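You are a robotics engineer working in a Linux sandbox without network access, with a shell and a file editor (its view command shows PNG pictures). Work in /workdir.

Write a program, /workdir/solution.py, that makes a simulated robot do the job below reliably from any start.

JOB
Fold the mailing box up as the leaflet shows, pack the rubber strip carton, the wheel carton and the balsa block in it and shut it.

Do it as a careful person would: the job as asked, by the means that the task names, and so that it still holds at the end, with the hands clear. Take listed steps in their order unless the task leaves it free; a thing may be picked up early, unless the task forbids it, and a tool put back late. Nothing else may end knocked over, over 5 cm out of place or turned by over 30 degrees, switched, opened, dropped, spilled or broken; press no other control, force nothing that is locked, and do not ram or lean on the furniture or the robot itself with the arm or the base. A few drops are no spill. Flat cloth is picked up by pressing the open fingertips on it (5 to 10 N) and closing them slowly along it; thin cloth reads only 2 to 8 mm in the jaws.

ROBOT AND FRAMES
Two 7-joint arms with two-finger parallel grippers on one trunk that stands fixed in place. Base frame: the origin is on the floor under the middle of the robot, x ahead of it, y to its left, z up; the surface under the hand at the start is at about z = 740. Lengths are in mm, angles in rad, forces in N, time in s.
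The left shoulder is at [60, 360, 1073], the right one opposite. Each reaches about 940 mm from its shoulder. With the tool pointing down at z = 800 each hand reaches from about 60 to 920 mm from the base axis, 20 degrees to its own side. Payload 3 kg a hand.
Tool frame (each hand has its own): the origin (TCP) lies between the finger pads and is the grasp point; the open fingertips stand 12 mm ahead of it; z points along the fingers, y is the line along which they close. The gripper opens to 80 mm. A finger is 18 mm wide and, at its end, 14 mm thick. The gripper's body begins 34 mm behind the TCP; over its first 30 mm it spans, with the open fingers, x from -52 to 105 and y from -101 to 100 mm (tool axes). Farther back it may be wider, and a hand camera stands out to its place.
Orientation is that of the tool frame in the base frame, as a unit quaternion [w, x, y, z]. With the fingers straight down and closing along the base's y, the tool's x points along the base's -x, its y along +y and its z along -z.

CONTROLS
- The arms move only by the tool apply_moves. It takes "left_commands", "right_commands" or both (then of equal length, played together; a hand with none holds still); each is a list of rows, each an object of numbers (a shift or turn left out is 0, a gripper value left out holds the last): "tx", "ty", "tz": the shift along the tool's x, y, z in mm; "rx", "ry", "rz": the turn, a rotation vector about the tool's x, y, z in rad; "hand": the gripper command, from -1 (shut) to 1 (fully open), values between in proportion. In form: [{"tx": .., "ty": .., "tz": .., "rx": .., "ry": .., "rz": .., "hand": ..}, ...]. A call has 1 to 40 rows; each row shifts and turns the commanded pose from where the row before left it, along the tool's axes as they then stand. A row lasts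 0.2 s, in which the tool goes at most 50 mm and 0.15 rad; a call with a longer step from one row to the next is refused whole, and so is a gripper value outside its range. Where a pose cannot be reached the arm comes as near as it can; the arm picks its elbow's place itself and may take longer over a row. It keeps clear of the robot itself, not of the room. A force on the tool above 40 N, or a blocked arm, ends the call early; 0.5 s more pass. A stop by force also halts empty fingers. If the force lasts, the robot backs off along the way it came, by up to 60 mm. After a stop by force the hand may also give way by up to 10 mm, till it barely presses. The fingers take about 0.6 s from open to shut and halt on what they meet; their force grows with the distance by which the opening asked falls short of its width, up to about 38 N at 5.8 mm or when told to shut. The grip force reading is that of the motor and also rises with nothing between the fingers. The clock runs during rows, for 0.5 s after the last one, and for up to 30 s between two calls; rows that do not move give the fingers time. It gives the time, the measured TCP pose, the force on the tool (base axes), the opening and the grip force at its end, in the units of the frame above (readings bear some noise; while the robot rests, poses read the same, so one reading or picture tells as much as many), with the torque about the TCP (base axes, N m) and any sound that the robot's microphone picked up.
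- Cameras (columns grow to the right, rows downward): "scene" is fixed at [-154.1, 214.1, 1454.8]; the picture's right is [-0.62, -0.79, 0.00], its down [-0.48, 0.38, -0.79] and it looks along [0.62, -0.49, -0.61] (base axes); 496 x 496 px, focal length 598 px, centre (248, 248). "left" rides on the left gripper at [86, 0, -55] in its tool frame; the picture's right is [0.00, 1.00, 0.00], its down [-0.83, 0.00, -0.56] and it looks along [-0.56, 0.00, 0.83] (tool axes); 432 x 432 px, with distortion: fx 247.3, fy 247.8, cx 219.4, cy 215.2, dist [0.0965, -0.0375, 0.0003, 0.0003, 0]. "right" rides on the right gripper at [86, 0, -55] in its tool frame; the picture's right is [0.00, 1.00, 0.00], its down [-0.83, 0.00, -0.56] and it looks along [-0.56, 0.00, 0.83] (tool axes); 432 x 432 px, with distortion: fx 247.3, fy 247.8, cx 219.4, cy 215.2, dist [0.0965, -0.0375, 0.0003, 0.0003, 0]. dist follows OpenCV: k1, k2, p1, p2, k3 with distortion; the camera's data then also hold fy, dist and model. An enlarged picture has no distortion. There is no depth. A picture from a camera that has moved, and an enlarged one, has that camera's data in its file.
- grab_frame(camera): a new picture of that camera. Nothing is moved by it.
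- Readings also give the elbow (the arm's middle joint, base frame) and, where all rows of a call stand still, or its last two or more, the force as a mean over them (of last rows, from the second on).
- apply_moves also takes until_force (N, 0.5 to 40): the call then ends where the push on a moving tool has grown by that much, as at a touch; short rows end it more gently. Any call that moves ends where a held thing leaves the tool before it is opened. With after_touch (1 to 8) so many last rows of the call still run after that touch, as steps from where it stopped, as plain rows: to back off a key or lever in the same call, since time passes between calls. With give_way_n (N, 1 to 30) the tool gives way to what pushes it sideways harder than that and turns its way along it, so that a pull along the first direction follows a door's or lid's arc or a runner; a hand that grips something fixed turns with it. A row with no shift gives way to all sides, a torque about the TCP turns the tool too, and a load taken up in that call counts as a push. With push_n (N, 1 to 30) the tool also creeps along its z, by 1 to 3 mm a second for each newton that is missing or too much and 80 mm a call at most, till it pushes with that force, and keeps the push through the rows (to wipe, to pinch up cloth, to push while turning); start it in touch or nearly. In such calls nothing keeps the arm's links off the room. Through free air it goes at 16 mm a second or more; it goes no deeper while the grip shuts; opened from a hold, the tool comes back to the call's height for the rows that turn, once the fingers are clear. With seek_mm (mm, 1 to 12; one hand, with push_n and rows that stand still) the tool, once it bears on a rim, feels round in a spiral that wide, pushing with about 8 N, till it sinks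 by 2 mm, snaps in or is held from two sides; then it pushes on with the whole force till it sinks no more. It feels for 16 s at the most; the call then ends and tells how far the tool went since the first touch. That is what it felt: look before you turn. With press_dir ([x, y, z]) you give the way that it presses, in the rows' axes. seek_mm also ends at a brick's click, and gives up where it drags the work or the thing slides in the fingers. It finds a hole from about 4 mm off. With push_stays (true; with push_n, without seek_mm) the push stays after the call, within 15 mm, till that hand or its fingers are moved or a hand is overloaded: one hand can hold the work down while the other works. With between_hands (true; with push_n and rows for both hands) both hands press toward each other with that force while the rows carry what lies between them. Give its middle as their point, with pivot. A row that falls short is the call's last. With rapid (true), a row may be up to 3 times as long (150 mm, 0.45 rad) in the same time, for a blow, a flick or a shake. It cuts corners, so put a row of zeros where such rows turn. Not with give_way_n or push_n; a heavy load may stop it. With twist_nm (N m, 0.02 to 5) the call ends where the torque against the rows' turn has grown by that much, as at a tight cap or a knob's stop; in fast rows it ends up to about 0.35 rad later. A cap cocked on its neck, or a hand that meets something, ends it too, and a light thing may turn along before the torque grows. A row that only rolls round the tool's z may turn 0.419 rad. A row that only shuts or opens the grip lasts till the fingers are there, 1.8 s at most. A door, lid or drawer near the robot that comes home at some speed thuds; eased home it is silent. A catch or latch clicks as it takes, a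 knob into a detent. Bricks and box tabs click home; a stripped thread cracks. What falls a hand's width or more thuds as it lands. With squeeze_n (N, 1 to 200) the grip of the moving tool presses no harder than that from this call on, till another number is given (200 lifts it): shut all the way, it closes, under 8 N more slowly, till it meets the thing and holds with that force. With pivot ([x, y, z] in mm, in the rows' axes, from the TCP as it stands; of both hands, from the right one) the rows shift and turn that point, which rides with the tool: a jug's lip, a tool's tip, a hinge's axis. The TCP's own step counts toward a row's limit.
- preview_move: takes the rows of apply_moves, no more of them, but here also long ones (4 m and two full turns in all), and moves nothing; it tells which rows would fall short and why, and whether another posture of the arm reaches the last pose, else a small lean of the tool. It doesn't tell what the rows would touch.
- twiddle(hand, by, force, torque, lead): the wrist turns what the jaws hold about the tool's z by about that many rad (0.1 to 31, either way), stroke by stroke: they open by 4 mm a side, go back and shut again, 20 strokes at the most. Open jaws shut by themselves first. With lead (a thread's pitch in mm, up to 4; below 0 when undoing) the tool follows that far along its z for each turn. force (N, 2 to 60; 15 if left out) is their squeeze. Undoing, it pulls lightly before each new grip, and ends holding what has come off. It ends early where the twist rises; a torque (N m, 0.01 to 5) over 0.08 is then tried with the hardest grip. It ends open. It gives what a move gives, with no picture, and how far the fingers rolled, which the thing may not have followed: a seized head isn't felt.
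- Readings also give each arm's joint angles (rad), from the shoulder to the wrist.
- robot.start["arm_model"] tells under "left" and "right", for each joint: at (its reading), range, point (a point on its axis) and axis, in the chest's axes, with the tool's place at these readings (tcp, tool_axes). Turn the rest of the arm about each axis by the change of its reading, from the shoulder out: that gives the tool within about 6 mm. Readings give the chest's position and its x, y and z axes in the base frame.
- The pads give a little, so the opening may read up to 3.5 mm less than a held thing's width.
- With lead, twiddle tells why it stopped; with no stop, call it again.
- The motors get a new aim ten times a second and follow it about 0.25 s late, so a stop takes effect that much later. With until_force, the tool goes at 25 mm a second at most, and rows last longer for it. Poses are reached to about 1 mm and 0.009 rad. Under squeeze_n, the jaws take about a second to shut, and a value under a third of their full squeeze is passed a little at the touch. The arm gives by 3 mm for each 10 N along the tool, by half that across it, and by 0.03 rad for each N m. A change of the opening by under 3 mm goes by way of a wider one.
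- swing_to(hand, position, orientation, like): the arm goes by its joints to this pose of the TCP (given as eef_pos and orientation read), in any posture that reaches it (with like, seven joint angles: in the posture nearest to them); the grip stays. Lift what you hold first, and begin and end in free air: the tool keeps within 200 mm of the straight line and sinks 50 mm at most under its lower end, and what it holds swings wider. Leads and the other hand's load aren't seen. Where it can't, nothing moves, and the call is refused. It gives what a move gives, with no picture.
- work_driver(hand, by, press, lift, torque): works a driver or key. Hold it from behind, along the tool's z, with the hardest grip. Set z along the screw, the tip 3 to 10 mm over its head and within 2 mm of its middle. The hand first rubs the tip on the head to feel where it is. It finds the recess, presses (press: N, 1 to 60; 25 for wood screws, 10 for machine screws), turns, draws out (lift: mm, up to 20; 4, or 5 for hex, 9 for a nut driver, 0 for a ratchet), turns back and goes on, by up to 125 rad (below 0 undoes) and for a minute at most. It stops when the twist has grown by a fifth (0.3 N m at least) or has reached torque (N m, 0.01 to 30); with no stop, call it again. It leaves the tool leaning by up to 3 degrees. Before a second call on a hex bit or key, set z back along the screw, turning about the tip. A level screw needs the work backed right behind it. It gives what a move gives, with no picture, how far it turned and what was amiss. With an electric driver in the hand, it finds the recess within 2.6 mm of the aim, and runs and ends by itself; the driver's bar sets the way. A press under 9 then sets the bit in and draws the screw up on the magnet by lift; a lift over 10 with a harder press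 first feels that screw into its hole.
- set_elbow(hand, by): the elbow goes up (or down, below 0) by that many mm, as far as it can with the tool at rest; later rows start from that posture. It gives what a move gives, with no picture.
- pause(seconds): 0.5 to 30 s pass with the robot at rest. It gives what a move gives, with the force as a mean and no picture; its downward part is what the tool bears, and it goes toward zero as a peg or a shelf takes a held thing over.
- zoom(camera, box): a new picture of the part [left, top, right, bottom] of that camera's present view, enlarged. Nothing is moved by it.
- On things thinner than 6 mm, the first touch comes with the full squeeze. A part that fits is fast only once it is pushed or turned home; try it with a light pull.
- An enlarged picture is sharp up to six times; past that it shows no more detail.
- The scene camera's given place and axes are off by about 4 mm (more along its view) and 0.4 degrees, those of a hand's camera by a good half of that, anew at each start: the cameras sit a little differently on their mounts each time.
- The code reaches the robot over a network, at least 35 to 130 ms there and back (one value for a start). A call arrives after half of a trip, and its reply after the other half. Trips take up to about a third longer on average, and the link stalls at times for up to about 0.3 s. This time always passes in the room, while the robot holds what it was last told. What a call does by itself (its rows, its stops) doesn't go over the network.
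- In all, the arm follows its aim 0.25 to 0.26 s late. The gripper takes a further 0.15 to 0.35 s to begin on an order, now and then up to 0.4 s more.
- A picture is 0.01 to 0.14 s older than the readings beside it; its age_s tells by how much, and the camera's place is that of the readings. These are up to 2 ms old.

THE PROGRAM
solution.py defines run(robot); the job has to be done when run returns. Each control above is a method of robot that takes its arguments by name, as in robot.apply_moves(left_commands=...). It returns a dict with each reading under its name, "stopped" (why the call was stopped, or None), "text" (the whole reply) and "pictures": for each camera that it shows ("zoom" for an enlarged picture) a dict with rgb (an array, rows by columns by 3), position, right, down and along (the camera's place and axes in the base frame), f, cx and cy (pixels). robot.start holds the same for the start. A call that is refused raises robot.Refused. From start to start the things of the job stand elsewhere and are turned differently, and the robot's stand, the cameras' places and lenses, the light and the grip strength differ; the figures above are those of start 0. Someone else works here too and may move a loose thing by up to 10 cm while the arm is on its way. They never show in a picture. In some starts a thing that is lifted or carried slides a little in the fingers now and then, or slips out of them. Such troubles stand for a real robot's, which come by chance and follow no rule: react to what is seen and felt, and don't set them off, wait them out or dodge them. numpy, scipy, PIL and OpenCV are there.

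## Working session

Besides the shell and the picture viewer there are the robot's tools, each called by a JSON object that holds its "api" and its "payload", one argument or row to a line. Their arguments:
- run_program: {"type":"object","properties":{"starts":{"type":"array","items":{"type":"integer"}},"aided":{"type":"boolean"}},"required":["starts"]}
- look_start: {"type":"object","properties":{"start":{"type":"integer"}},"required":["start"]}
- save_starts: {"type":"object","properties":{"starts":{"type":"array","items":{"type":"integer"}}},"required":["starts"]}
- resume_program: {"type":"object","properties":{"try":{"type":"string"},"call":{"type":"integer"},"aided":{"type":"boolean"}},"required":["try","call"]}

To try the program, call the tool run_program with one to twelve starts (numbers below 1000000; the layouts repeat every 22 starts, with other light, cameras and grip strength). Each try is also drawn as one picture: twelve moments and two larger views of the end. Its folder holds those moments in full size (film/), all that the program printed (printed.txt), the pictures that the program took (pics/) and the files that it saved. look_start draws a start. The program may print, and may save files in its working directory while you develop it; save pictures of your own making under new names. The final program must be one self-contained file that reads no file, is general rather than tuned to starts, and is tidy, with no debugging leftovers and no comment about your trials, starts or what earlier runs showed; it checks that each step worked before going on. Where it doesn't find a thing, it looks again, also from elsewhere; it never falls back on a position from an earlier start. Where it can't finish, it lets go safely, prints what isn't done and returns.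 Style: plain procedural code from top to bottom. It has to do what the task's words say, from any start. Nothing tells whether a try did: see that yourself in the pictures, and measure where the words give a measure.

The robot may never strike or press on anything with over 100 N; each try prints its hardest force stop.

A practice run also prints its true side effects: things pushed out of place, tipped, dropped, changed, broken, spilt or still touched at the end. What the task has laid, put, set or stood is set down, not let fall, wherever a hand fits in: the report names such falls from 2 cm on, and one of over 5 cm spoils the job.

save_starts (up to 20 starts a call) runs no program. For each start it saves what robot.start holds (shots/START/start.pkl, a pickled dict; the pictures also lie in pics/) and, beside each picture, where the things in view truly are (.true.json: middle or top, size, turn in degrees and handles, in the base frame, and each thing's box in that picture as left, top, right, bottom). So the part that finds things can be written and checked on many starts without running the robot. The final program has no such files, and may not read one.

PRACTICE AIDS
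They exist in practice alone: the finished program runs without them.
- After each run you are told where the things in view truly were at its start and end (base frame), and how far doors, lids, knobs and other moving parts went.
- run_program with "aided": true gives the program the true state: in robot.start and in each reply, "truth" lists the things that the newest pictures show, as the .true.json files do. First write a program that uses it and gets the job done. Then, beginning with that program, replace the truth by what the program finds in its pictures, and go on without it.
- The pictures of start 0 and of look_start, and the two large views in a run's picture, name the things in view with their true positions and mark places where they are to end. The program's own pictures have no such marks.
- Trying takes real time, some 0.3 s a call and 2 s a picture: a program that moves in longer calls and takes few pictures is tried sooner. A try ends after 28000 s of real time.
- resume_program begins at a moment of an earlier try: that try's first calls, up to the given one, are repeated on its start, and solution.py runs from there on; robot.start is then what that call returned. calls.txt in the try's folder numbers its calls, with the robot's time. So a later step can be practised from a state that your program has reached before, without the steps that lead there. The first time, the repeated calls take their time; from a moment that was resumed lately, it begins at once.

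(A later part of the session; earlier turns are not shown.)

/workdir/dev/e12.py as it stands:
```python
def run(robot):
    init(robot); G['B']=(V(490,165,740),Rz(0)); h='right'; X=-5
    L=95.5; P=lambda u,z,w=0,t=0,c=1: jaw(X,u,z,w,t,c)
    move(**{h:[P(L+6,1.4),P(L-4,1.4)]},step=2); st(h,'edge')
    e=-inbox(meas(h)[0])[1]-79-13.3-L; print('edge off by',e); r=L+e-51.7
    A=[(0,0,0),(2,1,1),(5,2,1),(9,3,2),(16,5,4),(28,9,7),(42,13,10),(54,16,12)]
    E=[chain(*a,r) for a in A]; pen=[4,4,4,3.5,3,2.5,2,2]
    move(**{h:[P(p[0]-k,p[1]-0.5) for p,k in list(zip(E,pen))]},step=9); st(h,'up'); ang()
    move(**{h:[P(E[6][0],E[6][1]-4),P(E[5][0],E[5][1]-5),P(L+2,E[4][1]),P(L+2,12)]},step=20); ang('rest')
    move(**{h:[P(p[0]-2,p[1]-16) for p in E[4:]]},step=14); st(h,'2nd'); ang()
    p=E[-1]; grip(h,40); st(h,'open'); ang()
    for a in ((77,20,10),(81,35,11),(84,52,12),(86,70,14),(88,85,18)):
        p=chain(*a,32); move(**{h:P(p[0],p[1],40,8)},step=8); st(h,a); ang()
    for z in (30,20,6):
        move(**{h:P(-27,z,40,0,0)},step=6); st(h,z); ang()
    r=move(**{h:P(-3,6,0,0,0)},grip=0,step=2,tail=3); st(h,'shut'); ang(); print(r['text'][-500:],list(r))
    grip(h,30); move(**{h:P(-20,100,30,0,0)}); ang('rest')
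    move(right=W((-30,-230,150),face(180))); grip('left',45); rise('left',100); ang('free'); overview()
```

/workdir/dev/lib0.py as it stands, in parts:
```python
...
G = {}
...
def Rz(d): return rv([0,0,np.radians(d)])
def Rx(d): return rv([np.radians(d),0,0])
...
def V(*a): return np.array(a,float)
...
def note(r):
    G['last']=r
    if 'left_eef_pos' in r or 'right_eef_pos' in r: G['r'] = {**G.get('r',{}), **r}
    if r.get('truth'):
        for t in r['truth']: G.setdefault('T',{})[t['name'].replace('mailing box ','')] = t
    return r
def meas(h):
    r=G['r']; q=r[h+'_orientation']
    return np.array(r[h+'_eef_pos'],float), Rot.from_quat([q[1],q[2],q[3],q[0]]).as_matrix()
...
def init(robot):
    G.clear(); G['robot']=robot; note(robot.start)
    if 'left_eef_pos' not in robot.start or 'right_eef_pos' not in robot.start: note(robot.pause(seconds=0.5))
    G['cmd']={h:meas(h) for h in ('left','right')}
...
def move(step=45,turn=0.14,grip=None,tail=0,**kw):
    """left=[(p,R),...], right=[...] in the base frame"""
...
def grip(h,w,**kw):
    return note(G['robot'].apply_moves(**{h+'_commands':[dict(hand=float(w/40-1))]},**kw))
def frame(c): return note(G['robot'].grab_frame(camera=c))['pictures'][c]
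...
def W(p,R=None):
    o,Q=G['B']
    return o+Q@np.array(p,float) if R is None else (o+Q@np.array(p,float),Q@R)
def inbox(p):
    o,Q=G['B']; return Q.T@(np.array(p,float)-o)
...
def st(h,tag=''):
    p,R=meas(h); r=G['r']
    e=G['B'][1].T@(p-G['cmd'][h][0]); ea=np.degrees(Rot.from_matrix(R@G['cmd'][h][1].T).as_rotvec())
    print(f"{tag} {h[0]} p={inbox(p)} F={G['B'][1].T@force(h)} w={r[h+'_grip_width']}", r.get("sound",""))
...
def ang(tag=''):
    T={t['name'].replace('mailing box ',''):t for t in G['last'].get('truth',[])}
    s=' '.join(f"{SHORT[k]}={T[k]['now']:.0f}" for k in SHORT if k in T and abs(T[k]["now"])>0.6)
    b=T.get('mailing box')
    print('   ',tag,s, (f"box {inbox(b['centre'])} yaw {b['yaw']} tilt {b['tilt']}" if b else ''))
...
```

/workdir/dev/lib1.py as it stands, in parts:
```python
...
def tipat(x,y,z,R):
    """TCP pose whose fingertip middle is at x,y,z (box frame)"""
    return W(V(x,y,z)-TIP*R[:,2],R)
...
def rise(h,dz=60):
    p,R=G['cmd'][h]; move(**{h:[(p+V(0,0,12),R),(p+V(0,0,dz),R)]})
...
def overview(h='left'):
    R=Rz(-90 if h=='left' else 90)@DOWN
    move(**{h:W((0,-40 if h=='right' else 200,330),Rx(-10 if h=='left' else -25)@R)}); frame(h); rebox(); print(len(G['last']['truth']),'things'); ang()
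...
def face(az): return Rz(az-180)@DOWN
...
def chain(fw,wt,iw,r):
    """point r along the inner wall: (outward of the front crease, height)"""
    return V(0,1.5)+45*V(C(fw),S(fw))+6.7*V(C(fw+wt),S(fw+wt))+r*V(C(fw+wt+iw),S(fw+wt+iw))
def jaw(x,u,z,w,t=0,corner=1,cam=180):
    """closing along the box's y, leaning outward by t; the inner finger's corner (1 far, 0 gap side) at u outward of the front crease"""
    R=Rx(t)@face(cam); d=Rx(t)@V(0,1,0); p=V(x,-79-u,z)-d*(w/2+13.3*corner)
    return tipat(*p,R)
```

{"api": "resume_program", "payload": {
  "try": "025_start9",
  "call": 66,
  "aided": true
}}

```text
start 9: the program ran to its end; ended at 165 s after 21 calls; force stops 1, the hardest at 43 N; side effects: none; picture: runs/031_start9/film.png
truly, at the start (base frame, mm): mailing box middle [555.0, 170.0, 741.0], turned -6.0 degrees; rubber strip carton middle [435.0, -98.0, 754.0], turned -69.0 degrees; mailing box inside top [555.0, 172.0, 743.0], turned -6.0 degrees; wheel carton middle [573.0, -171.0, 753.0], turned 136.0 degrees; balsa block middle [555.0, -82.0, 752.0], turned 163.0 degrees; mailing box back wall middle [565.0, 271.0, 741.0], turned to -0.0 degrees (shut 90.0, open 0.0); mailing box lid middle [574.0, 367.0, 741.0], turned to 0.0 degrees (shut 90.0, open 0.0); mailing box right back ear middle [683.0, 259.0, 741.0], turned to 0.0 degrees (shut 90.0, open 0.0); mailing box right lid wing middle [683.0, 359.0, 741.0], turned to 0.0 degrees (shut 90.0, open 0.0); mailing box left back ear middle [446.0, 283.0, 741.0], turned to 0.0 degrees (shut 90.0, open 0.0); mailing box left lid wing middle [466.0, 381.0, 741.0], turned to 0.0 degrees (shut 90.0, open 0.0); polishing cloth middle [443.0, -361.0, 754.0], its own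 corners [[332.0, -288.0, 755.0], [358.0, -375.0, 741.0], [558.0, -382.0, 741.0], [502.0, -273.0, 741.0]], 38% lying open; mailing box lid flap middle [583.0, 459.0, 741.0], turned to 0.0 degrees (shut 90.0, open 0.0); mailing box right side middle [673.0, 158.0, 741.0], turned to 0.0 degrees (shut 90.0, open 0.0); mailing box left side middle [436.0, 182.0, 741.0], turned to 0.0 degrees (shut 90.0, open 0.0); box leaflet middle [827.0, 112.0, 873.0], turned -97.0 degrees
truly, at the end (base frame, mm): mailing box middle [491.0, 166.0, 741.0], turned 0.0 degrees; rubber strip carton middle [435.0, -99.0, 754.0], turned -69.0 degrees; mailing box inside top [491.0, 167.0, 743.0], turned 0.0 degrees; wheel carton middle [573.0, -171.0, 753.0], turned 136.0 degrees; balsa block middle [554.0, -86.0, 752.0], turned 169.0 degrees; mailing box wall top middle [491.0, 90.0, 787.0], turned to 75.8 degrees (shut 90.0, open 0.0); mailing box front wall middle [491.0, 87.0, 764.0], turned to 89.6 degrees (shut 90.0, open 0.0); mailing box inner wall middle [491.0, 94.0, 766.0], turned to 103.0 degrees (shut 90.0, open 0.0); mailing box right front ear middle [560.0, 90.0, 765.0], turned to 89.6 degrees (shut 90.0, open 0.0); mailing box left side middle [394.0, 165.0, 764.0], turned to 89.8 degrees (shut 90.0, open 0.0); mailing box right side middle [588.0, 166.0, 764.0], turned to 88.5 degrees (shut 90.0, open 0.0); polishing cloth middle [443.0, -361.0, 754.0], its own corners [[332.0, -288.0, 755.0], [358.0, -375.0, 741.0], [558.0, -382.0, 741.0], [502.0, -273.0, 741.0]], 38% lying open; mailing box lid middle [490.0, 364.0, 741.0], turned to 0.0 degrees (shut 90.0, open 0.0); mailing box right back ear middle [563.0, 246.0, 765.0], turned to 79.7 degrees (shut 90.0, open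 0.0); mailing box left back ear middle [419.0, 245.0, 764.0], turned to 81.2 degrees (shut 90.0, open 0.0); mailing box lid flap middle [490.0, 456.0, 742.0], turned to 0.3 degrees (shut 90.0, open 0.0)
truly, parts that move: mailing box back wall turns from 90 (shut) to 0 (open) degrees: -0 at the start, -0 to 0.2 on the way, 0 at the end; mailing box lid turns from 90 (shut) to 0 (open) degrees: 0 at the start, -0.2 to 0 on the way, 0 at the end; mailing box right back ear turns from 90 (shut) to 0 (open) degrees: 0 at the start, 0 to 79.8 on the way, 79.7 at the end; mailing box right lid wing turns from 90 (shut) to 0 (open) degrees: 0 at the start, 0 to 0 on the way, 0 at the end; mailing box left back ear turns from 90 (shut) to 0 (open) degrees: 0 at the start, 0 to 81.2 on the way, 81.2 at the end; mailing box left lid wing turns from 90 (shut) to 0 (open) degrees: 0 at the start, 0 to 0.2 on the way, 0.2 at the end; mailing box lid flap turns from 90 (shut) to 0 (open) degrees: 0 at the start, 0 to 0.3 on the way, 0.3 at the end; mailing box right side turns from 90 (shut) to 0 (open) degrees: 0 at the start, 0 to 90.6 on the way, 88.5 at the end

     LS=90 RS=76 LFE=99 RFE=101 LBE=81 RBE=80 FW=91 WT=40 IW=13 box [1. 1. 1.] yaw 1.0 tilt 0
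(86, 70, 14) r p=[ -4.7 -78.9  62.8] F=[-1.5 -5.2  4.3] w=39.0 
     LS=90 RS=83 LFE=104 RFE=108 LBE=81 RBE=80 FW=91 WT=65 IW=13 box [1. 1. 1.] yaw 1.0 tilt 0
(88, 85, 18) r p=[ -3.5 -75.4  55.5] F=[-1.7 -6.6 15.8] w=38.9 
     LS=90 RS=90 LFE=108 RFE=109 LBE=81 RBE=80 FW=91 WT=84 IW=11 box [1. 1. 1.] yaw 1.0 tilt 0
  gap 19
30 r p=[ -2.9 -70.1  56.4] F=[-2.1 -9.6 31.2] w=37.9 
     LS=90 RS=91 LFE=108 RFE=109 LBE=81 RBE=80 FW=91 WT=83 IW=15 box [1. 1. 1.] yaw 1.0 tilt 0
  gap 18
  stopped: stopped in row 2 (right hand): the force on the tool passed its limit at 43 N (the readings are from after the stop); the commanded pose is now the measured one
20 r p=[ -2.2 -69.1  56.4] F=[ 1.  -0.5  1.9] w=41.0 
     LS=90 RS=88 LFE=90 RFE=95 LBE=81 RBE=80 FW=90 WT=82 IW=18 box [2. 1. 1.] yaw 1.0 tilt 0
  gap 18
6 r p=[ -4.8 -70.   18.3] F=[-0.1  3.   1.8] w=38.6 
     LS=90 RS=90 LFE=90 RFE=92 LBE=81 RBE=80 FW=90 WT=98 IW=53 box [ 1. -1.  1.] yaw 0.0 tilt 0
  gap 21
shut r p=[ -4.6 -76.   17.2] F=[-0.3  2.1  1.5] w=9.3 
     LS=90 RS=88 LFE=90 RFE=90 LBE=81 RBE=80 FW=90 WT=71 IW=109 box [1. 0. 1.] yaw 0.0 tilt 0
tion: [0.0, 0.001, 1.0, -0.003]
right_ft_force: [-0.3, 2.1, 1.5]
right_mean force: [-0.2, 0.83, 1.82]
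right_ft_torque: [-0.02, 0.03, 0.11]
right_grip_width: 9.3
right_grasp_force: 22.7
right_joint angles: [0.295, 0.819, 0.52, 1.871, -0.665, 0.635, 1.234]
right_elbow: [317.0, -238.7, 1235.8]
right joints allow a turn about the tool's z of: [1.745, -5.061]
chest position: [-0.2, 0.2, 1072.9]
chest axes: [[1.0, 0.0, 0.0001], [0.0, 1.0, 0.0], [-0.0001, 0.0, 1.0]]
stops so far: 1, the hardest at 43 N ['stopped', 'text', 't', 'left_eef_pos', 'left_orientation', 'left_ft_force', 'left_mean force', 'left_ft_torque', 'left_grip_width', 'left_grasp_force', 'left_joint angles', 'left_elbow', 'right_eef_pos', 'right_orientation', 'right_ft_force', 'right_mean force', 'right_ft_torque', 'right_grip_width', 'right_grasp_force', 'right_joint angles', 'right_elbow', "right joints allow a turn about the tool's z of", 'chest position', 'chest axes', 'stops so far', 'truth', 'pictures']
  gap 22
    rest LS=90 RS=88 LFE=90 RFE=90 LBE=81 RBE=80 FW=90 WT=75 IW=104 box [1. 1. 2.] yaw 0.0 tilt 0
    free LS=90 RS=88 LFE=90 RFE=90 LBE=81 RBE=80 FW=90 WT=76 IW=103 box [1. 1. 1.] yaw 0.0 tilt 0
16 things
     LS=90 RS=88 RFE=90 LBE=81 RBE=80 FW=90 WT=76 IW=103 box [0. 0. 1.] yaw 0.0 tilt 0
```

```bash
cd /workdir; cat $(ls -d runs/* | tail -1)/printed.txt | sed 's/LBE=[0-9]* //; s/RBE=[0-9]* //' | head -22
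```

```text
edge r p=[  -3.  -186.8   12.5] F=[ 0.6 -8.9  2.9] w=0.2 
edge off by -0.9999999999999858
up r p=[  -4.  -125.7   97.7] F=[ 0.2 -3.4  1.9] w=0.2 
     LS=90 RS=75 LFE=88 RFE=81 FW=59 WT=13 IW=10 box [0. 0. 1.] yaw 0.0 tilt 0
    rest LS=90 RS=75 LFE=84 RFE=81 FW=26 WT=3 IW=1 box [0. 0. 1.] yaw 0.0 tilt 0
2nd r p=[  -4.6 -124.8   83.2] F=[ 0.4 -1.8  2.6] w=0.2 
     LS=90 RS=75 LFE=88 RFE=81 FW=63 WT=10 IW=7 box [1. 1. 1.] yaw 1.0 tilt 0
open r p=[  -4.5 -125.1   83.6] F=[ 0.2 -1.4  3.1] w=39.7 
     LS=90 RS=74 LFE=89 RFE=85 FW=75 WT=12 IW=9 box [1. 1. 1.] yaw 1.0 tilt 0
(77, 20, 10) r p=[  -4.8 -112.6   88.4] F=[ 0.6 -1.2 -0.7] w=39.6 
     LS=90 RS=74 LFE=89 RFE=89 FW=87 WT=7 IW=4 box [1. 1. 2.] yaw 1.0 tilt 0
(81, 35, 11) r p=[ -4.9 -98.3  85.2] F=[ 2.3 -3.5  1.5] w=38.9 
     LS=90 RS=74 LFE=94 RFE=94 FW=91 WT=17 IW=12 box [1. 1. 1.] yaw 1.0 tilt 0
(84, 52, 12) r p=[ -4.6 -86.7  76.3] F=[-0.2 -4.   4.9] w=39.3 
     LS=90 RS=76 LFE=99 RFE=101 FW=91 WT=40 IW=13 box [1. 1. 1.] yaw 1.0 tilt 0
(86, 70, 14) r p=[ -4.7 -78.9  62.8] F=[-1.5 -5.2  4.3] w=39.0 
     LS=90 RS=83 LFE=104 RFE=108 FW=91 WT=65 IW=13 box [1. 1. 1.] yaw 1.0 tilt 0
(88, 85, 18) r p=[ -3.5 -75.4  55.5] F=[-1.7 -6.6 15.8] w=38.9 
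     LS=90 RS=90 LFE=108 RFE=109 FW=91 WT=84 IW=11 box [1. 1. 1.] yaw 1.0 tilt 0
  gap 19
30 r p=[ -2.9 -70.1  56.4] F=[-2.1 -9.6 31.2] w=37.9 
     LS=90 RS=91 LFE=108 RFE=109 FW=91 WT=83 IW=15 box [1. 1. 1.] yaw 1.0 tilt 0
```

```bash
cd /workdir/dev; python - <<'E'
s=open('lib0.py').read()
s=s.replace("""    G['last']=r
""","""    G['last']=r
    for l in r.get('text','').split('\\n'):
        if any(k in l for k in ('click','sound','heard','thud','crack','microphone')): print('  SOUND',r.get('t'),l[:150])
""")
open('lib0.py','w').write(s)
s=open('e12.py').read()
s=s.replace("""    for a in ((77,20,10),(81,35,11),(84,52,12),(86,70,14),(88,85,18)):
        p=chain(*a,32); move(**{h:P(p[0],p[1],40,8)},step=8); st(h,a); ang()
    for z in (30,20,6):
        move(**{h:P(-27,z,40,0,0)},step=6); st(h,z); ang()
""","""    for a in ((77,20,10,29),(80,35,13,27),(82,52,16,26),(84,68,20,26),(86,80,25,26)):
        p=chain(*a); move(**{h:P(p[0],p[1],44,8)},step=8); st(h,a); ang()
    for u,z in ((-20,34),(-24,22),(-26,6)):
        move(**{h:P(u,z,44,0,0)},step=6); st(h,z); ang()
""").replace("grip(h,40)","grip(h,44)").replace("; print(r['text'][-500:],list(r))","")
s=s.replace("""grip(h,30); move(**{h:P(-20,100,30,0,0)}); ang('rest')""","""grip(h,30); move(**{h:P(-18,60,30,0,0)}); ang('rest')
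    move(**{h:P(-3,52,0,0,0)},grip=0,tail=3)
    for z in (47,44,41,52): move(**{h:P(-3,z,0,0,0)},step=2); st(h,z); ang()
    rise(h)""")
open('e12.py','w').write(s)
E
./mk lib0.py arm.py lib1.py e12.py
```

```text
(no output)
```

{"api": "resume_program", "payload": {
  "try": "025_start9",
  "call": 66,
  "aided": true
}}

```text
start 9: the program ran to its end; ended at 171 s after 27 calls; force stops 1, the hardest at 42 N; side effects: none; picture: runs/032_start9/film.png
truly, at the start (base frame, mm): mailing box middle [555.0, 170.0, 741.0], turned -6.0 degrees; rubber strip carton middle [435.0, -98.0, 754.0], turned -69.0 degrees; mailing box inside top [555.0, 172.0, 743.0], turned -6.0 degrees; wheel carton middle [573.0, -171.0, 753.0], turned 136.0 degrees; balsa block middle [555.0, -82.0, 752.0], turned 163.0 degrees; mailing box back wall middle [565.0, 271.0, 741.0], turned to -0.0 degrees (shut 90.0, open 0.0); mailing box lid middle [574.0, 367.0, 741.0], turned to 0.0 degrees (shut 90.0, open 0.0); mailing box right back ear middle [683.0, 259.0, 741.0], turned to 0.0 degrees (shut 90.0, open 0.0); mailing box right lid wing middle [683.0, 359.0, 741.0], turned to 0.0 degrees (shut 90.0, open 0.0); mailing box left back ear middle [446.0, 283.0, 741.0], turned to 0.0 degrees (shut 90.0, open 0.0); mailing box left lid wing middle [466.0, 381.0, 741.0], turned to 0.0 degrees (shut 90.0, open 0.0); polishing cloth middle [443.0, -361.0, 754.0], its own corners [[332.0, -288.0, 755.0], [358.0, -375.0, 741.0], [558.0, -382.0, 741.0], [502.0, -273.0, 741.0]], 38% lying open; mailing box lid flap middle [583.0, 459.0, 741.0], turned to 0.0 degrees (shut 90.0, open 0.0); mailing box right side middle [673.0, 158.0, 741.0], turned to 0.0 degrees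 (shut 90.0, open 0.0); mailing box left side middle [436.0, 182.0, 741.0], turned to 0.0 degrees (shut 90.0, open 0.0); box leaflet middle [827.0, 112.0, 873.0], turned -97.0 degrees
truly, at the end (base frame, mm): mailing box middle [491.0, 166.0, 741.0], turned 0.0 degrees; rubber strip carton middle [435.0, -99.0, 754.0], turned -69.0 degrees; mailing box inside top [491.0, 167.0, 743.0], turned 0.0 degrees; wheel carton middle [573.0, -171.0, 753.0], turned 136.0 degrees; balsa block middle [554.0, -86.0, 752.0], turned 169.0 degrees; mailing box wall top middle [491.0, 89.0, 787.0], turned to 86.0 degrees (shut 90.0, open 0.0); mailing box front wall middle [491.0, 86.0, 764.0], turned to 89.4 degrees (shut 90.0, open 0.0); mailing box inner wall middle [491.0, 93.0, 765.0], turned to 93.1 degrees (shut 90.0, open 0.0); mailing box left side middle [394.0, 165.0, 764.0], turned to 89.7 degrees (shut 90.0, open 0.0); mailing box right side middle [588.0, 166.0, 764.0], turned to 89.0 degrees (shut 90.0, open 0.0); polishing cloth middle [443.0, -361.0, 754.0], its own corners [[332.0, -288.0, 755.0], [358.0, -375.0, 741.0], [558.0, -382.0, 741.0], [502.0, -273.0, 741.0]], 38% lying open; mailing box lid middle [490.0, 364.0, 741.0], turned to -0.0 degrees (shut 90.0, open 0.0); mailing box left back ear middle [419.0, 245.0, 764.0], turned to 81.2 degrees (shut 90.0, open 0.0); mailing box right back ear middle [562.0, 246.0, 764.0], turned to 79.7 degrees (shut 90.0, open 0.0); mailing box lid flap middle [490.0, 456.0, 742.0], turned to 0.3 degrees (shut 90.0, open 0.0); mailing box back wall middle [490.0, 267.0, 741.0], turned to 0.0 degrees (shut 90.0, open 0.0)
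truly, parts that move: mailing box back wall turns from 90 (shut) to 0 (open) degrees: -0 at the start, -0 to 0.3 on the way, 0 at the end; mailing box lid turns from 90 (shut) to 0 (open) degrees: 0 at the start, -0.2 to 0 on the way, -0 at the end; mailing box right back ear turns from 90 (shut) to 0 (open) degrees: 0 at the start, 0 to 79.8 on the way, 79.7 at the end; mailing box right lid wing turns from 90 (shut) to 0 (open) degrees: 0 at the start, 0 to 0 on the way, 0 at the end; mailing box left back ear turns from 90 (shut) to 0 (open) degrees: 0 at the start, 0 to 81.2 on the way, 81.2 at the end; mailing box left lid wing turns from 90 (shut) to 0 (open) degrees: 0 at the start, 0 to 0.2 on the way, 0.2 at the end; mailing box lid flap turns from 90 (shut) to 0 (open) degrees: 0 at the start, 0 to 0.3 on the way, 0.3 at the end; mailing box right side turns from 90 (shut) to 0 (open) degrees: 0 at the start, 0 to 91.8 on the way, 89 at the end
 -4.9 -115.8   85.6] F=[-1.2 -2.7 -0.9] w=43.0 
     LS=90 RS=74 LFE=89 RFE=88 LBE=81 RBE=80 FW=86 WT=7 IW=4 box [1. 1. 2.] yaw 1.0 tilt 0
(80, 35, 13, 27) r p=[  -4.7 -102.9   82. ] F=[-0.2 -2.6  5.4] w=43.2 
     LS=90 RS=74 LFE=90 RFE=93 LBE=81 RBE=80 FW=91 WT=15 IW=11 box [1. 1. 1.] yaw 1.0 tilt 0
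(82, 52, 16, 26) r p=[ -5.  -92.5  74.3] F=[-1.4  0.1  8.5] w=43.9 
     LS=90 RS=75 LFE=90 RFE=100 LBE=81 RBE=80 FW=91 WT=38 IW=13 box [1. 1. 1.] yaw 1.0 tilt 0
(84, 68, 20, 26) r p=[ -4.9 -85.9  62.4] F=[-1.8 -0.4  6.7] w=43.8 
     LS=90 RS=81 LFE=90 RFE=107 LBE=81 RBE=80 FW=90 WT=63 IW=13 box [1. 1. 1.] yaw 1.0 tilt 0
(86, 80, 25, 26) r p=[ -5.  -83.9  55. ] F=[-4.  -2.  10.7] w=43.5 
     LS=90 RS=91 LFE=90 RFE=106 LBE=81 RBE=80 FW=91 WT=88 IW=9 box [1. 1. 1.] yaw 1.0 tilt 0
34 r p=[ -3.6 -78.2  55.8] F=[-2.2 -5.4 21.6] w=42.4 
     LS=90 RS=92 LFE=90 RFE=103 LBE=81 RBE=80 FW=91 WT=92 IW=10 box [1. 1. 1.] yaw 1.0 tilt 0
  gap 22
  stopped: stopped in row 3 (right hand): the force on the tool passed its limit at 42 N (the readings are from after the stop); the commanded pose is now the measured one
22 r p=[ -2.  -74.2  56.1] F=[ 0.8 -0.4  3.4] w=44.9 
     LS=89 RS=90 LFE=90 RFE=97 LBE=81 RBE=80 FW=90 WT=91 IW=8 box [2. 1. 2.] yaw 1.0 tilt 0
  gap 21
6 r p=[ -5.  -72.6  17.3] F=[-0.5  2.7  1.7] w=42.4 
     LS=90 RS=90 LFE=90 RFE=92 LBE=81 RBE=80 FW=90 WT=97 IW=54 box [ 0. -2.  1.] yaw 0.0 tilt 0
  gap 20
shut r p=[ -4.5 -76.5  16.2] F=[ 1.7 -1.7  1.5] w=9.3 
     LS=90 RS=88 LFE=90 RFE=90 LBE=81 RBE=80 FW=90 WT=72 IW=108 box [ 0. -1.  1.] yaw 0.0 tilt 0
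  gap 22
    rest LS=90 RS=88 LFE=90 RFE=90 LBE=81 RBE=80 FW=90 WT=76 IW=102 box [0. 0. 1.] yaw 0.0 tilt 0
  SOUND 160.0 heard: click, click
47 r p=[ -4.4 -75.4  61. ] F=[ 0.2 -1.   6.2] w=0.0 
     LS=90 RS=89 LFE=90 RFE=90 LBE=81 RBE=80 FW=90 WT=81 IW=98 box [0. 0. 1.] yaw 0.0 tilt 0
44 r p=[ -4.4 -75.2  60.8] F=[-2.3  0.2 13. ] w=0.0 
     LS=90 RS=89 LFE=90 RFE=90 LBE=81 RBE=80 FW=90 WT=81 IW=98 box [0. 0. 1.] yaw 0.0 tilt 0
41 r p=[ -4.3 -74.6  60.3] F=[-4.1 -3.4 20.6] w=0.0 
     LS=90 RS=89 LFE=90 RFE=91 LBE=81 RBE=80 FW=91 WT=86 IW=94 box [0. 0. 1.] yaw 0.0 tilt 0
52 r p=[ -5.1 -76.8  62. ] F=[ 0.7  0.  -0.4] w=0.0 
     LS=90 RS=89 LFE=90 RFE=90 LBE=81 RBE=80 FW=89 WT=86 IW=93 box [0. 0. 1.] yaw 0.0 tilt 0
    free LS=90 RS=89 LFE=90 RFE=90 LBE=81 RBE=80 FW=89 WT=86 IW=93 box [1. 1. 1.] yaw 0.0 tilt 0
16 things
     LS=90 RS=89 RFE=90 LBE=81 RBE=80 FW=89 WT=86 IW=93 box [0. 0. 1.] yaw 0.0 tilt 0
```

```bash
cd /workdir; cat $(ls -d runs/* | tail -1)/printed.txt | sed 's/LBE=[0-9]* //; s/RBE=[0-9]* //' | head -22 | tail -15
```

```text
open r p=[  -4.3 -125.1   83.2] F=[ 1.1 -1.7  3.1] w=43.3 
     LS=90 RS=74 LFE=89 RFE=85 FW=78 WT=11 IW=8 box [1. 1. 1.] yaw 1.0 tilt 0
(77, 20, 10, 29) r p=[  -4.9 -115.8   85.6] F=[-1.2 -2.7 -0.9] w=43.0 
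     LS=90 RS=74 LFE=89 RFE=88 FW=86 WT=7 IW=4 box [1. 1. 2.] yaw 1.0 tilt 0
(80, 35, 13, 27) r p=[  -4.7 -102.9   82. ] F=[-0.2 -2.6  5.4] w=43.2 
     LS=90 RS=74 LFE=90 RFE=93 FW=91 WT=15 IW=11 box [1. 1. 1.] yaw 1.0 tilt 0
(82, 52, 16, 26) r p=[ -5.  -92.5  74.3] F=[-1.4  0.1  8.5] w=43.9 
     LS=90 RS=75 LFE=90 RFE=100 FW=91 WT=38 IW=13 box [1. 1. 1.] yaw 1.0 tilt 0
(84, 68, 20, 26) r p=[ -4.9 -85.9  62.4] F=[-1.8 -0.4  6.7] w=43.8 
     LS=90 RS=81 LFE=90 RFE=107 FW=90 WT=63 IW=13 box [1. 1. 1.] yaw 1.0 tilt 0
(86, 80, 25, 26) r p=[ -5.  -83.9  55. ] F=[-4.  -2.  10.7] w=43.5 
     LS=90 RS=91 LFE=90 RFE=106 FW=91 WT=88 IW=9 box [1. 1. 1.] yaw 1.0 tilt 0
34 r p=[ -3.6 -78.2  55.8] F=[-2.2 -5.4 21.6] w=42.4 
     LS=90 RS=92 LFE=90 RFE=103 FW=91 WT=92 IW=10 box [1. 1. 1.] yaw 1.0 tilt 0
  gap 22
```

```bash
cd /workdir/dev; cat > e12.py <<'E'
def run(robot):
    init(robot); G['B']=(V(490,165,740),Rz(0)); h='right'; X=-5
    L=95.5; P=lambda u,z,w=0,t=0,c=1: jaw(X,u,z,w,t,c)
    move(**{h:[P(L+6,1.4),P(L-4,1.4)]},step=2); st(h,'edge')
    e=-inbox(meas(h)[0])[1]-79-13.3-L; r=L+e-51.7
    A=[(0,0,0),(2,1,1),(5,2,1),(9,3,2),(16,5,4),(28,9,7),(42,13,10),(54,16,12)]
    E=[chain(*a,r) for a in A]; pen=[4,4,4,3.5,3,2.5,2,2]
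    move(**{h:[P(p[0]-k,p[1]-0.5) for p,k in list(zip(E,pen))]},step=9)
    move(**{h:[P(E[6][0],E[6][1]-4),P(E[5][0],E[5][1]-5),P(L+2,E[4][1]),P(L+2,16)]},step=20)
    move(**{h:[P(p[0]-2,p[1]-11) for p in E[4:]]},step=14); st(h,'2nd'); ang()
    p=E[-1]; grip(h,44); st(h,'open'); ang()
    for a,t in (((77,20,10,34),4),((81,35,13,33),4),((83,52,16,32),0),((85,66,22,32),0),((86,76,30,32),-4)):
        p=chain(*a); move(**{h:P(p[0],p[1],44,t)},step=8); st(h,a); ang()
    for u,z in ((-24,34),(-26,27),(-27,18),(-27,6)):
        move(**{h:P(u,z,44,0,0)},step=6); st(h,z); ang()
    r=move(**{h:P(-3,6,0,0,0)},grip=0,step=2,tail=3); st(h,'shut'); ang()
    grip(h,30); move(**{h:P(-18,60,30,0,0)}); ang('rest')
    move(**{h:P(-3,52,0,0,0)},grip=0,tail=3)
    for z in (42,52): move(**{h:P(-3,z,0,0,0)},step=2); st(h,z); ang()
    rise(h)
    move(right=W((-30,-230,150),face(180))); grip('left',45); rise('left',100); ang('free'); overview()
E
./mk lib0.py arm.py lib1.py e12.py
```

```text
(no output)
```

{"api": "resume_program", "payload": {
  "try": "025_start9",
  "call": 66,
  "aided": true
}}

```text
start 9: the program ran to its end; ended at 169 s after 26 calls; force stops 0; side effects: none; picture: runs/033_start9/film.png
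truly, at the start (base frame, mm): mailing box middle [555.0, 170.0, 741.0], turned -6.0 degrees; rubber strip carton middle [435.0, -98.0, 754.0], turned -69.0 degrees; mailing box inside top [555.0, 172.0, 743.0], turned -6.0 degrees; wheel carton middle [573.0, -171.0, 753.0], turned 136.0 degrees; balsa block middle [555.0, -82.0, 752.0], turned 163.0 degrees; mailing box back wall middle [565.0, 271.0, 741.0], turned to -0.0 degrees (shut 90.0, open 0.0); mailing box lid middle [574.0, 367.0, 741.0], turned to 0.0 degrees (shut 90.0, open 0.0); mailing box right back ear middle [683.0, 259.0, 741.0], turned to 0.0 degrees (shut 90.0, open 0.0); mailing box right lid wing middle [683.0, 359.0, 741.0], turned to 0.0 degrees (shut 90.0, open 0.0); mailing box left back ear middle [446.0, 283.0, 741.0], turned to 0.0 degrees (shut 90.0, open 0.0); mailing box left lid wing middle [466.0, 381.0, 741.0], turned to 0.0 degrees (shut 90.0, open 0.0); polishing cloth middle [443.0, -361.0, 754.0], its own corners [[332.0, -288.0, 755.0], [358.0, -375.0, 741.0], [558.0, -382.0, 741.0], [502.0, -273.0, 741.0]], 38% lying open; mailing box lid flap middle [583.0, 459.0, 741.0], turned to 0.0 degrees (shut 90.0, open 0.0); mailing box right side middle [673.0, 158.0, 741.0], turned to 0.0 degrees (shut 90.0, open 0.0); mailing box left side middle [436.0, 182.0, 741.0], turned to 0.0 degrees (shut 90.0, open 0.0); box leaflet middle [827.0, 112.0, 873.0], turned -97.0 degrees
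truly, at the end (base frame, mm): mailing box middle [491.0, 164.0, 742.0], turned 0.0 degrees; rubber strip carton middle [435.0, -99.0, 754.0], turned -69.0 degrees; mailing box inside top [491.0, 166.0, 743.0], turned 0.0 degrees; wheel carton middle [573.0, -171.0, 753.0], turned 136.0 degrees; balsa block middle [554.0, -86.0, 752.0], turned 169.0 degrees; mailing box wall top middle [491.0, 88.0, 788.0], turned to 70.1 degrees (shut 90.0, open 0.0); mailing box front wall middle [491.0, 85.0, 764.0], turned to 89.6 degrees (shut 90.0, open 0.0); mailing box inner wall middle [491.0, 92.0, 767.0], turned to 106.9 degrees (shut 90.0, open 0.0); mailing box right front ear middle [560.0, 88.0, 765.0], turned to 89.6 degrees (shut 90.0, open 0.0); mailing box left side middle [394.0, 164.0, 764.0], turned to 89.4 degrees (shut 90.0, open 0.0); mailing box right side middle [588.0, 164.0, 764.0], turned to 88.3 degrees (shut 90.0, open 0.0); polishing cloth middle [443.0, -361.0, 754.0], its own corners [[332.0, -288.0, 755.0], [358.0, -375.0, 741.0], [558.0, -382.0, 741.0], [502.0, -273.0, 741.0]], 38% lying open; mailing box lid middle [491.0, 362.0, 741.0], turned to 0.0 degrees (shut 90.0, open 0.0); mailing box right back ear middle [563.0, 244.0, 765.0], turned to 79.8 degrees (shut 90.0, open 0.0); mailing box left back ear middle [419.0, 244.0, 764.0], turned to 81.2 degrees (shut 90.0, open 0.0); mailing box lid flap middle [491.0, 454.0, 742.0], turned to 0.3 degrees (shut 90.0, open 0.0)
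truly, parts that move: mailing box back wall turns from 90 (shut) to 0 (open) degrees: -0 at the start, -0 to 0.4 on the way, -0 at the end; mailing box lid turns from 90 (shut) to 0 (open) degrees: 0 at the start, -0.2 to 0 on the way, 0 at the end; mailing box right back ear turns from 90 (shut) to 0 (open) degrees: 0 at the start, 0 to 79.8 on the way, 79.8 at the end; mailing box right lid wing turns from 90 (shut) to 0 (open) degrees: 0 at the start, 0 to 0 on the way, 0 at the end; mailing box left back ear turns from 90 (shut) to 0 (open) degrees: 0 at the start, 0 to 81.2 on the way, 81.2 at the end; mailing box left lid wing turns from 90 (shut) to 0 (open) degrees: 0 at the start, 0 to 0.2 on the way, 0.2 at the end; mailing box lid flap turns from 90 (shut) to 0 (open) degrees: 0 at the start, 0 to 0.3 on the way, 0.3 at the end; mailing box right side turns from 90 (shut) to 0 (open) degrees: 0 at the start, 0 to 91.8 on the way, 88.3 at the end
2 
2nd r p=[  -4.5 -124.2   86.9] F=[-0.7 -2.7  0.3] w=0.2 
     LS=90 RS=75 LFE=88 RFE=81 LBE=81 RBE=80 FW=63 WT=8 IW=6 box [1. 1. 1.] yaw 1.0 tilt 0
open r p=[  -4.  -124.2   89. ] F=[-0.1 -3.   5.2] w=43.0 
     LS=90 RS=74 LFE=89 RFE=85 LBE=81 RBE=80 FW=77 WT=10 IW=7 box [1. 1. 1.] yaw 1.0 tilt 0
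(77, 20, 10, 34) r p=[  -5.3 -114.    93.6] F=[-0.3 -2.  -0.9] w=43.4 
     LS=90 RS=74 LFE=90 RFE=89 LBE=81 RBE=80 FW=87 WT=7 IW=5 box [1. 1. 3.] yaw 1.0 tilt 1
(81, 35, 13, 33) r p=[ -4.7 -97.5  88.3] F=[-1.7 -4.8  4.6] w=42.8 
     LS=90 RS=74 LFE=92 RFE=94 LBE=81 RBE=80 FW=91 WT=18 IW=13 box [1. 1. 1.] yaw 1.0 tilt 0
(83, 52, 16, 32) r p=[ -4.9 -85.7  80.9] F=[-0.9 -0.3  5.8] w=43.5 
     LS=90 RS=76 LFE=91 RFE=101 LBE=81 RBE=80 FW=91 WT=42 IW=13 box [1. 1. 1.] yaw 1.0 tilt 0
(85, 66, 22, 32) r p=[ -5.  -79.2  67.2] F=[-1.8  0.5  5.7] w=43.4 
     LS=90 RS=83 LFE=90 RFE=107 LBE=81 RBE=80 FW=91 WT=67 IW=12 box [1. 1. 1.] yaw 1.0 tilt 0
  gap 23
(86, 76, 30, 32) r p=[ -4.5 -76.5  59.6] F=[-1.9 -1.3  8. ] w=42.7 
     LS=90 RS=90 LFE=90 RFE=103 LBE=81 RBE=80 FW=91 WT=87 IW=11 box [1. 1. 1.] yaw 1.0 tilt 0
  gap 24
34 r p=[ -4.1 -74.2  51.2] F=[-0.9 -1.7 12.4] w=43.2 
     LS=90 RS=92 LFE=90 RFE=96 LBE=81 RBE=80 FW=91 WT=97 IW=15 box [1. 1. 1.] yaw 1.0 tilt 0
  gap 20
27 r p=[ -4.1 -72.3  42.1] F=[0.8 2.2 7.7] w=44.2 
     LS=90 RS=91 LFE=90 RFE=93 LBE=81 RBE=80 FW=91 WT=98 IW=30 box [1. 1. 1.] yaw 1.0 tilt 0
  gap 18
18 r p=[ -5.5 -70.8  30.6] F=[-0.9  2.3  3.2] w=44.0 
     LS=90 RS=91 LFE=90 RFE=92 LBE=81 RBE=80 FW=90 WT=98 IW=43 box [1. 1. 1.] yaw 1.0 tilt 0
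  gap 19
6 r p=[ -5.4 -70.6  17.3] F=[0.4 3.3 1.4] w=44.3 
     LS=90 RS=91 LFE=90 RFE=91 LBE=81 RBE=80 FW=90 WT=98 IW=51 box [1. 0. 1.] yaw 1.0 tilt 0
  gap 21
shut r p=[ -4.5 -76.8  17. ] F=[ 0.4 -3.7  0.7] w=8.9 
     LS=90 RS=88 LFE=90 RFE=90 LBE=81 RBE=80 FW=90 WT=72 IW=109 box [ 1. -1.  1.] yaw 0.0 tilt 0
  gap 20
    rest LS=90 RS=88 LFE=90 RFE=90 LBE=81 RBE=80 FW=90 WT=70 IW=108 box [ 1. -1.  1.] yaw 0.0 tilt 0
42 r p=[ -4.3 -74.9  61.9] F=[-4.1 -6.4 19.8] w=0.0 
     LS=90 RS=88 LFE=90 RFE=90 LBE=81 RBE=80 FW=90 WT=70 IW=108 box [ 1. -1.  1.] yaw 0.0 tilt 0
52 r p=[ -5.3 -75.5  62.6] F=[-0.2 -0.2  0. ] w=0.0 
     LS=90 RS=88 LFE=90 RFE=90 LBE=81 RBE=80 FW=90 WT=70 IW=107 box [ 1. -1.  1.] yaw 0.0 tilt 0
    free LS=89 LFE=90 RFE=90 LBE=81 RBE=80 FW=90 WT=70 IW=107 box [ 1. -1.  2.] yaw 0.0 tilt 0
16 things
     LS=89 RS=88 RFE=90 LBE=81 RBE=80 FW=90 WT=70 IW=107 box [0. 0. 2.] yaw 0.0 tilt 0
```

```bash
cd /workdir; cat $(ls -d runs/* | tail -1)/printed.txt | sed 's/LBE=[0-9]* //; s/RBE=[0-9]* //' | head -16
```

```text
edge r p=[  -3.  -186.8   12.5] F=[ 0.6 -8.9  2.9] w=0.2 
2nd r p=[  -4.5 -124.2   86.9] F=[-0.7 -2.7  0.3] w=0.2 
     LS=90 RS=75 LFE=88 RFE=81 FW=63 WT=8 IW=6 box [1. 1. 1.] yaw 1.0 tilt 0
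open r p=[  -4.  -124.2   89. ] F=[-0.1 -3.   5.2] w=43.0 
     LS=90 RS=74 LFE=89 RFE=85 FW=77 WT=10 IW=7 box [1. 1. 1.] yaw 1.0 tilt 0
(77, 20, 10, 34) r p=[  -5.3 -114.    93.6] F=[-0.3 -2.  -0.9] w=43.4 
     LS=90 RS=74 LFE=90 RFE=89 FW=87 WT=7 IW=5 box [1. 1. 3.] yaw 1.0 tilt 1
(81, 35, 13, 33) r p=[ -4.7 -97.5  88.3] F=[-1.7 -4.8  4.6] w=42.8 
     LS=90 RS=74 LFE=92 RFE=94 FW=91 WT=18 IW=13 box [1. 1. 1.] yaw 1.0 tilt 0
(83, 52, 16, 32) r p=[ -4.9 -85.7  80.9] F=[-0.9 -0.3  5.8] w=43.5 
     LS=90 RS=76 LFE=91 RFE=101 FW=91 WT=42 IW=13 box [1. 1. 1.] yaw 1.0 tilt 0
(85, 66, 22, 32) r p=[ -5.  -79.2  67.2] F=[-1.8  0.5  5.7] w=43.4 
     LS=90 RS=83 LFE=90 RFE=107 FW=91 WT=67 IW=12 box [1. 1. 1.] yaw 1.0 tilt 0
  gap 23
(86, 76, 30, 32) r p=[ -4.5 -76.5  59.6] F=[-1.9 -1.3  8. ] w=42.7 
     LS=90 RS=90 LFE=90 RFE=103 FW=91 WT=87 IW=11 box [1. 1. 1.] yaw 1.0 tilt 0
```

```bash
cd /workdir/dev; sed -n 80,92p ../runs/033_start9/calls.txt | tr '\n' ';'; cat > e13.py <<'E'
def rep(tag):
    T={t['name'].replace('mailing box ',''):t for t in G['last'].get('truth',[])}
    st('right',tag); print('     ',[T[k]['now'] for k in ('front wall','wall top','inner wall','right side') if k in T],G['r']['right_grasp_force'],inbox(T['mailing box']['centre']),T['mailing box']['tilt'])
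def run(robot):
    init(robot); G['B']=(V(490,165,740),Rz(0)); h='right'; X=-5
    frame('right'); rep('start')
    P=lambda y,z,t=0: tipat(X,y,z,Rx(t)@face(180))
    move(**{h:P(-76,5.5)},squeeze_n=5,tail=4); rep('5N')
    move(**{h:P(-76,5.5)},squeeze_n=200,grip=0,tail=4); rep('200N')
    for t in (8,-4,8,-4): move(**{h:P(-76,5.5,t)},turn=0.06); rep(('tilt',t))
    grip(h,30); rep('open')
E
./mk lib0.py arm.py lib1.py e13.py
```

```text
80 153.4 s apply_moves;81 154.7 s apply_moves;82 155.9 s apply_moves;83 156.9 s apply_moves;84 158.2 s apply_moves;85 159.8 s apply_moves;86 161.3 s apply_moves;87 162.6 s apply_moves;88 164.2 s apply_moves;89 166.4 s apply_moves;90 167.5 s apply_moves;91 169.3 s apply_moves;92 169.4 s grab_frame;
```

{"api": "resume_program", "payload": {
  "try": "033_start9",
  "call": 81,
  "aided": true
}}

```text
start 9: the program ran to its end; ended at 165 s after 8 calls; force stops 0; side effects: spares pack left side is still touched; picture: runs/034_start9/film.png
truly, at the start (base frame, mm): mailing box middle [555.0, 170.0, 741.0], turned -6.0 degrees; rubber strip carton middle [435.0, -98.0, 754.0], turned -69.0 degrees; mailing box inside top [555.0, 172.0, 743.0], turned -6.0 degrees; wheel carton middle [573.0, -171.0, 753.0], turned 136.0 degrees; balsa block middle [555.0, -82.0, 752.0], turned 163.0 degrees; mailing box back wall middle [565.0, 271.0, 741.0], turned to -0.0 degrees (shut 90.0, open 0.0); mailing box lid middle [574.0, 367.0, 741.0], turned to 0.0 degrees (shut 90.0, open 0.0); mailing box right back ear middle [683.0, 259.0, 741.0], turned to 0.0 degrees (shut 90.0, open 0.0); mailing box right lid wing middle [683.0, 359.0, 741.0], turned to 0.0 degrees (shut 90.0, open 0.0); mailing box left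 back ear middle [446.0, 283.0, 741.0], turned to 0.0 degrees (shut 90.0, open 0.0); mailing box left lid wing middle [466.0, 381.0, 741.0], turned to 0.0 degrees (shut 90.0, open 0.0); polishing cloth middle [443.0, -361.0, 754.0], its own corners [[332.0, -288.0, 755.0], [358.0, -375.0, 741.0], [558.0, -382.0, 741.0], [502.0, -273.0, 741.0]], 38% lying open; mailing box lid flap middle [583.0, 459.0, 741.0], turned to 0.0 degrees (shut 90.0, open 0.0); mailing box right side middle [673.0, 158.0, 741.0], turned to 0.0 degrees (shut 90.0, open 0.0); mailing box left side middle [436.0, 182.0, 741.0], turned to 0.0 degrees (shut 90.0, open 0.0); box leaflet middle [827.0, 112.0, 873.0], turned -97.0 degrees
truly, at the end (base frame, mm): mailing box middle [491.0, 165.0, 742.0], turned 0.0 degrees; rubber strip carton middle [435.0, -99.0, 754.0], turned -69.0 degrees; mailing box inside top [491.0, 167.0, 743.0], turned 0.0 degrees; mailing box front wall middle [491.0, 86.0, 764.0], turned to 89.4 degrees (shut 90.0, open 0.0); mailing box inner wall middle [491.0, 93.0, 766.0], turned to 98.8 degrees (shut 90.0, open 0.0); mailing box wall top middle [491.0, 89.0, 787.0], turned to 80.2 degrees (shut 90.0, open 0.0); mailing box left back ear middle [419.0, 244.0, 764.0], turned to 81.2 degrees (shut 90.0, open 0.0); mailing box left side middle [394.0, 165.0, 764.0], turned to 90.0 degrees (shut 90.0, open 0.0); mailing box left front ear middle [423.0, 89.0, 764.0], turned to 89.6 degrees (shut 90.0, open 0.0); mailing box right front ear middle [560.0, 89.0, 765.0], turned to 89.6 degrees (shut 90.0, open 0.0); mailing box back wall middle [490.0, 267.0, 742.0], turned to 0.2 degrees (shut 90.0, open 0.0); mailing box right side middle [588.0, 166.0, 765.0], turned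 to 88.8 degrees (shut 90.0, open 0.0); mailing box left lid wing middle [381.0, 366.0, 742.0], turned to 0.2 degrees (shut 90.0, open 0.0); mailing box right back ear middle [562.0, 246.0, 765.0], turned to 79.8 degrees (shut 90.0, open 0.0); mailing box lid middle [490.0, 363.0, 742.0], turned to -0.2 degrees (shut 90.0, open 0.0); mailing box right lid wing middle [599.0, 367.0, 742.0], turned to 0.2 degrees (shut 90.0, open 0.0)
truly, parts that move: mailing box back wall turns from 90 (shut) to 0 (open) degrees: -0 at the start, -0 to 0.4 on the way, 0.2 at the end; mailing box lid turns from 90 (shut) to 0 (open) degrees: 0 at the start, -0.2 to 0 on the way, -0.2 at the end; mailing box right back ear turns from 90 (shut) to 0 (open) degrees: 0 at the start, 0 to 79.8 on the way, 79.8 at the end; mailing box right lid wing turns from 90 (shut) to 0 (open) degrees: 0 at the start, 0 to 0.2 on the way, 0.2 at the end; mailing box left back ear turns from 90 (shut) to 0 (open) degrees: 0 at the start, 0 to 81.2 on the way, 81.2 at the end; mailing box left lid wing turns from 90 (shut) to 0 (open) degrees: 0 at the start, 0 to 0.2 on the way, 0.2 at the end; mailing box lid flap turns from 90 (shut) to 0 (open) degrees: 0 at the start, 0 to 0 on the way, 0 at the end; mailing box right side turns from 90 (shut) to 0 (open) degrees: 0 at the start, 0 to 91.8 on the way, 88.8 at the end
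start r p=[ -4.7 -76.7  16.9] F=[ 1.3 -4.2  1. ] w=9.0 
      [90.0, 71.6, 108.6, 88.3] 22.7 [ 1. -1.  1.] 0
  gap 20
5N r p=[ -4.6 -76.4  17.1] F=[ 2.5 -5.8 -1.1] w=9.4 
      [89.8, 76.0, 104.1, 88.6] 5.2 [1. 0. 2.] 0
  gap 21
200N r p=[ -4.7 -76.4  17.2] F=[ 1.7 -3.2 -1.3] w=9.1 
      [89.7, 76.4, 104.0, 88.6] 23.1 [1. 0. 2.] 0
('tilt', 8) r p=[ -4.9 -76.6  18.1] F=[ 2.3 -1.3  0.2] w=10.8 
      [89.7, 76.0, 104.4, 88.6] 23.3 [ 1. -1.  2.] 0
  gap 14
  SOUND 160.4 heard: click, click
('tilt', -4) r p=[ -3.9 -75.3  17.7] F=[ 1.4 -5.4 -0.3] w=9.6 
      [90.5, 80.3, 100.2, 88.8] 23.4 [1. 1. 2.] 0
  gap 23
('tilt', 8) r p=[ -5.4 -76.7  18.2] F=[-0.7 -0.6  0. ] w=10.7 
      [89.5, 80.3, 100.2, 88.8] 23.0 [0. 0. 2.] 1
  gap 14
('tilt', -4) r p=[ -4.1 -75.7  18.1] F=[ 1.  -4.6 -1.4] w=9.2 
      [90.5, 80.4, 100.1, 88.8] 22.8 [1. 0. 2.] 0
open r p=[ -4.6 -75.8  17.8] F=[-0.4 -0.4  0. ] w=30.2 
      [89.4, 80.2, 98.8, 88.8] 0.1 [1. 0. 2.] 0
```

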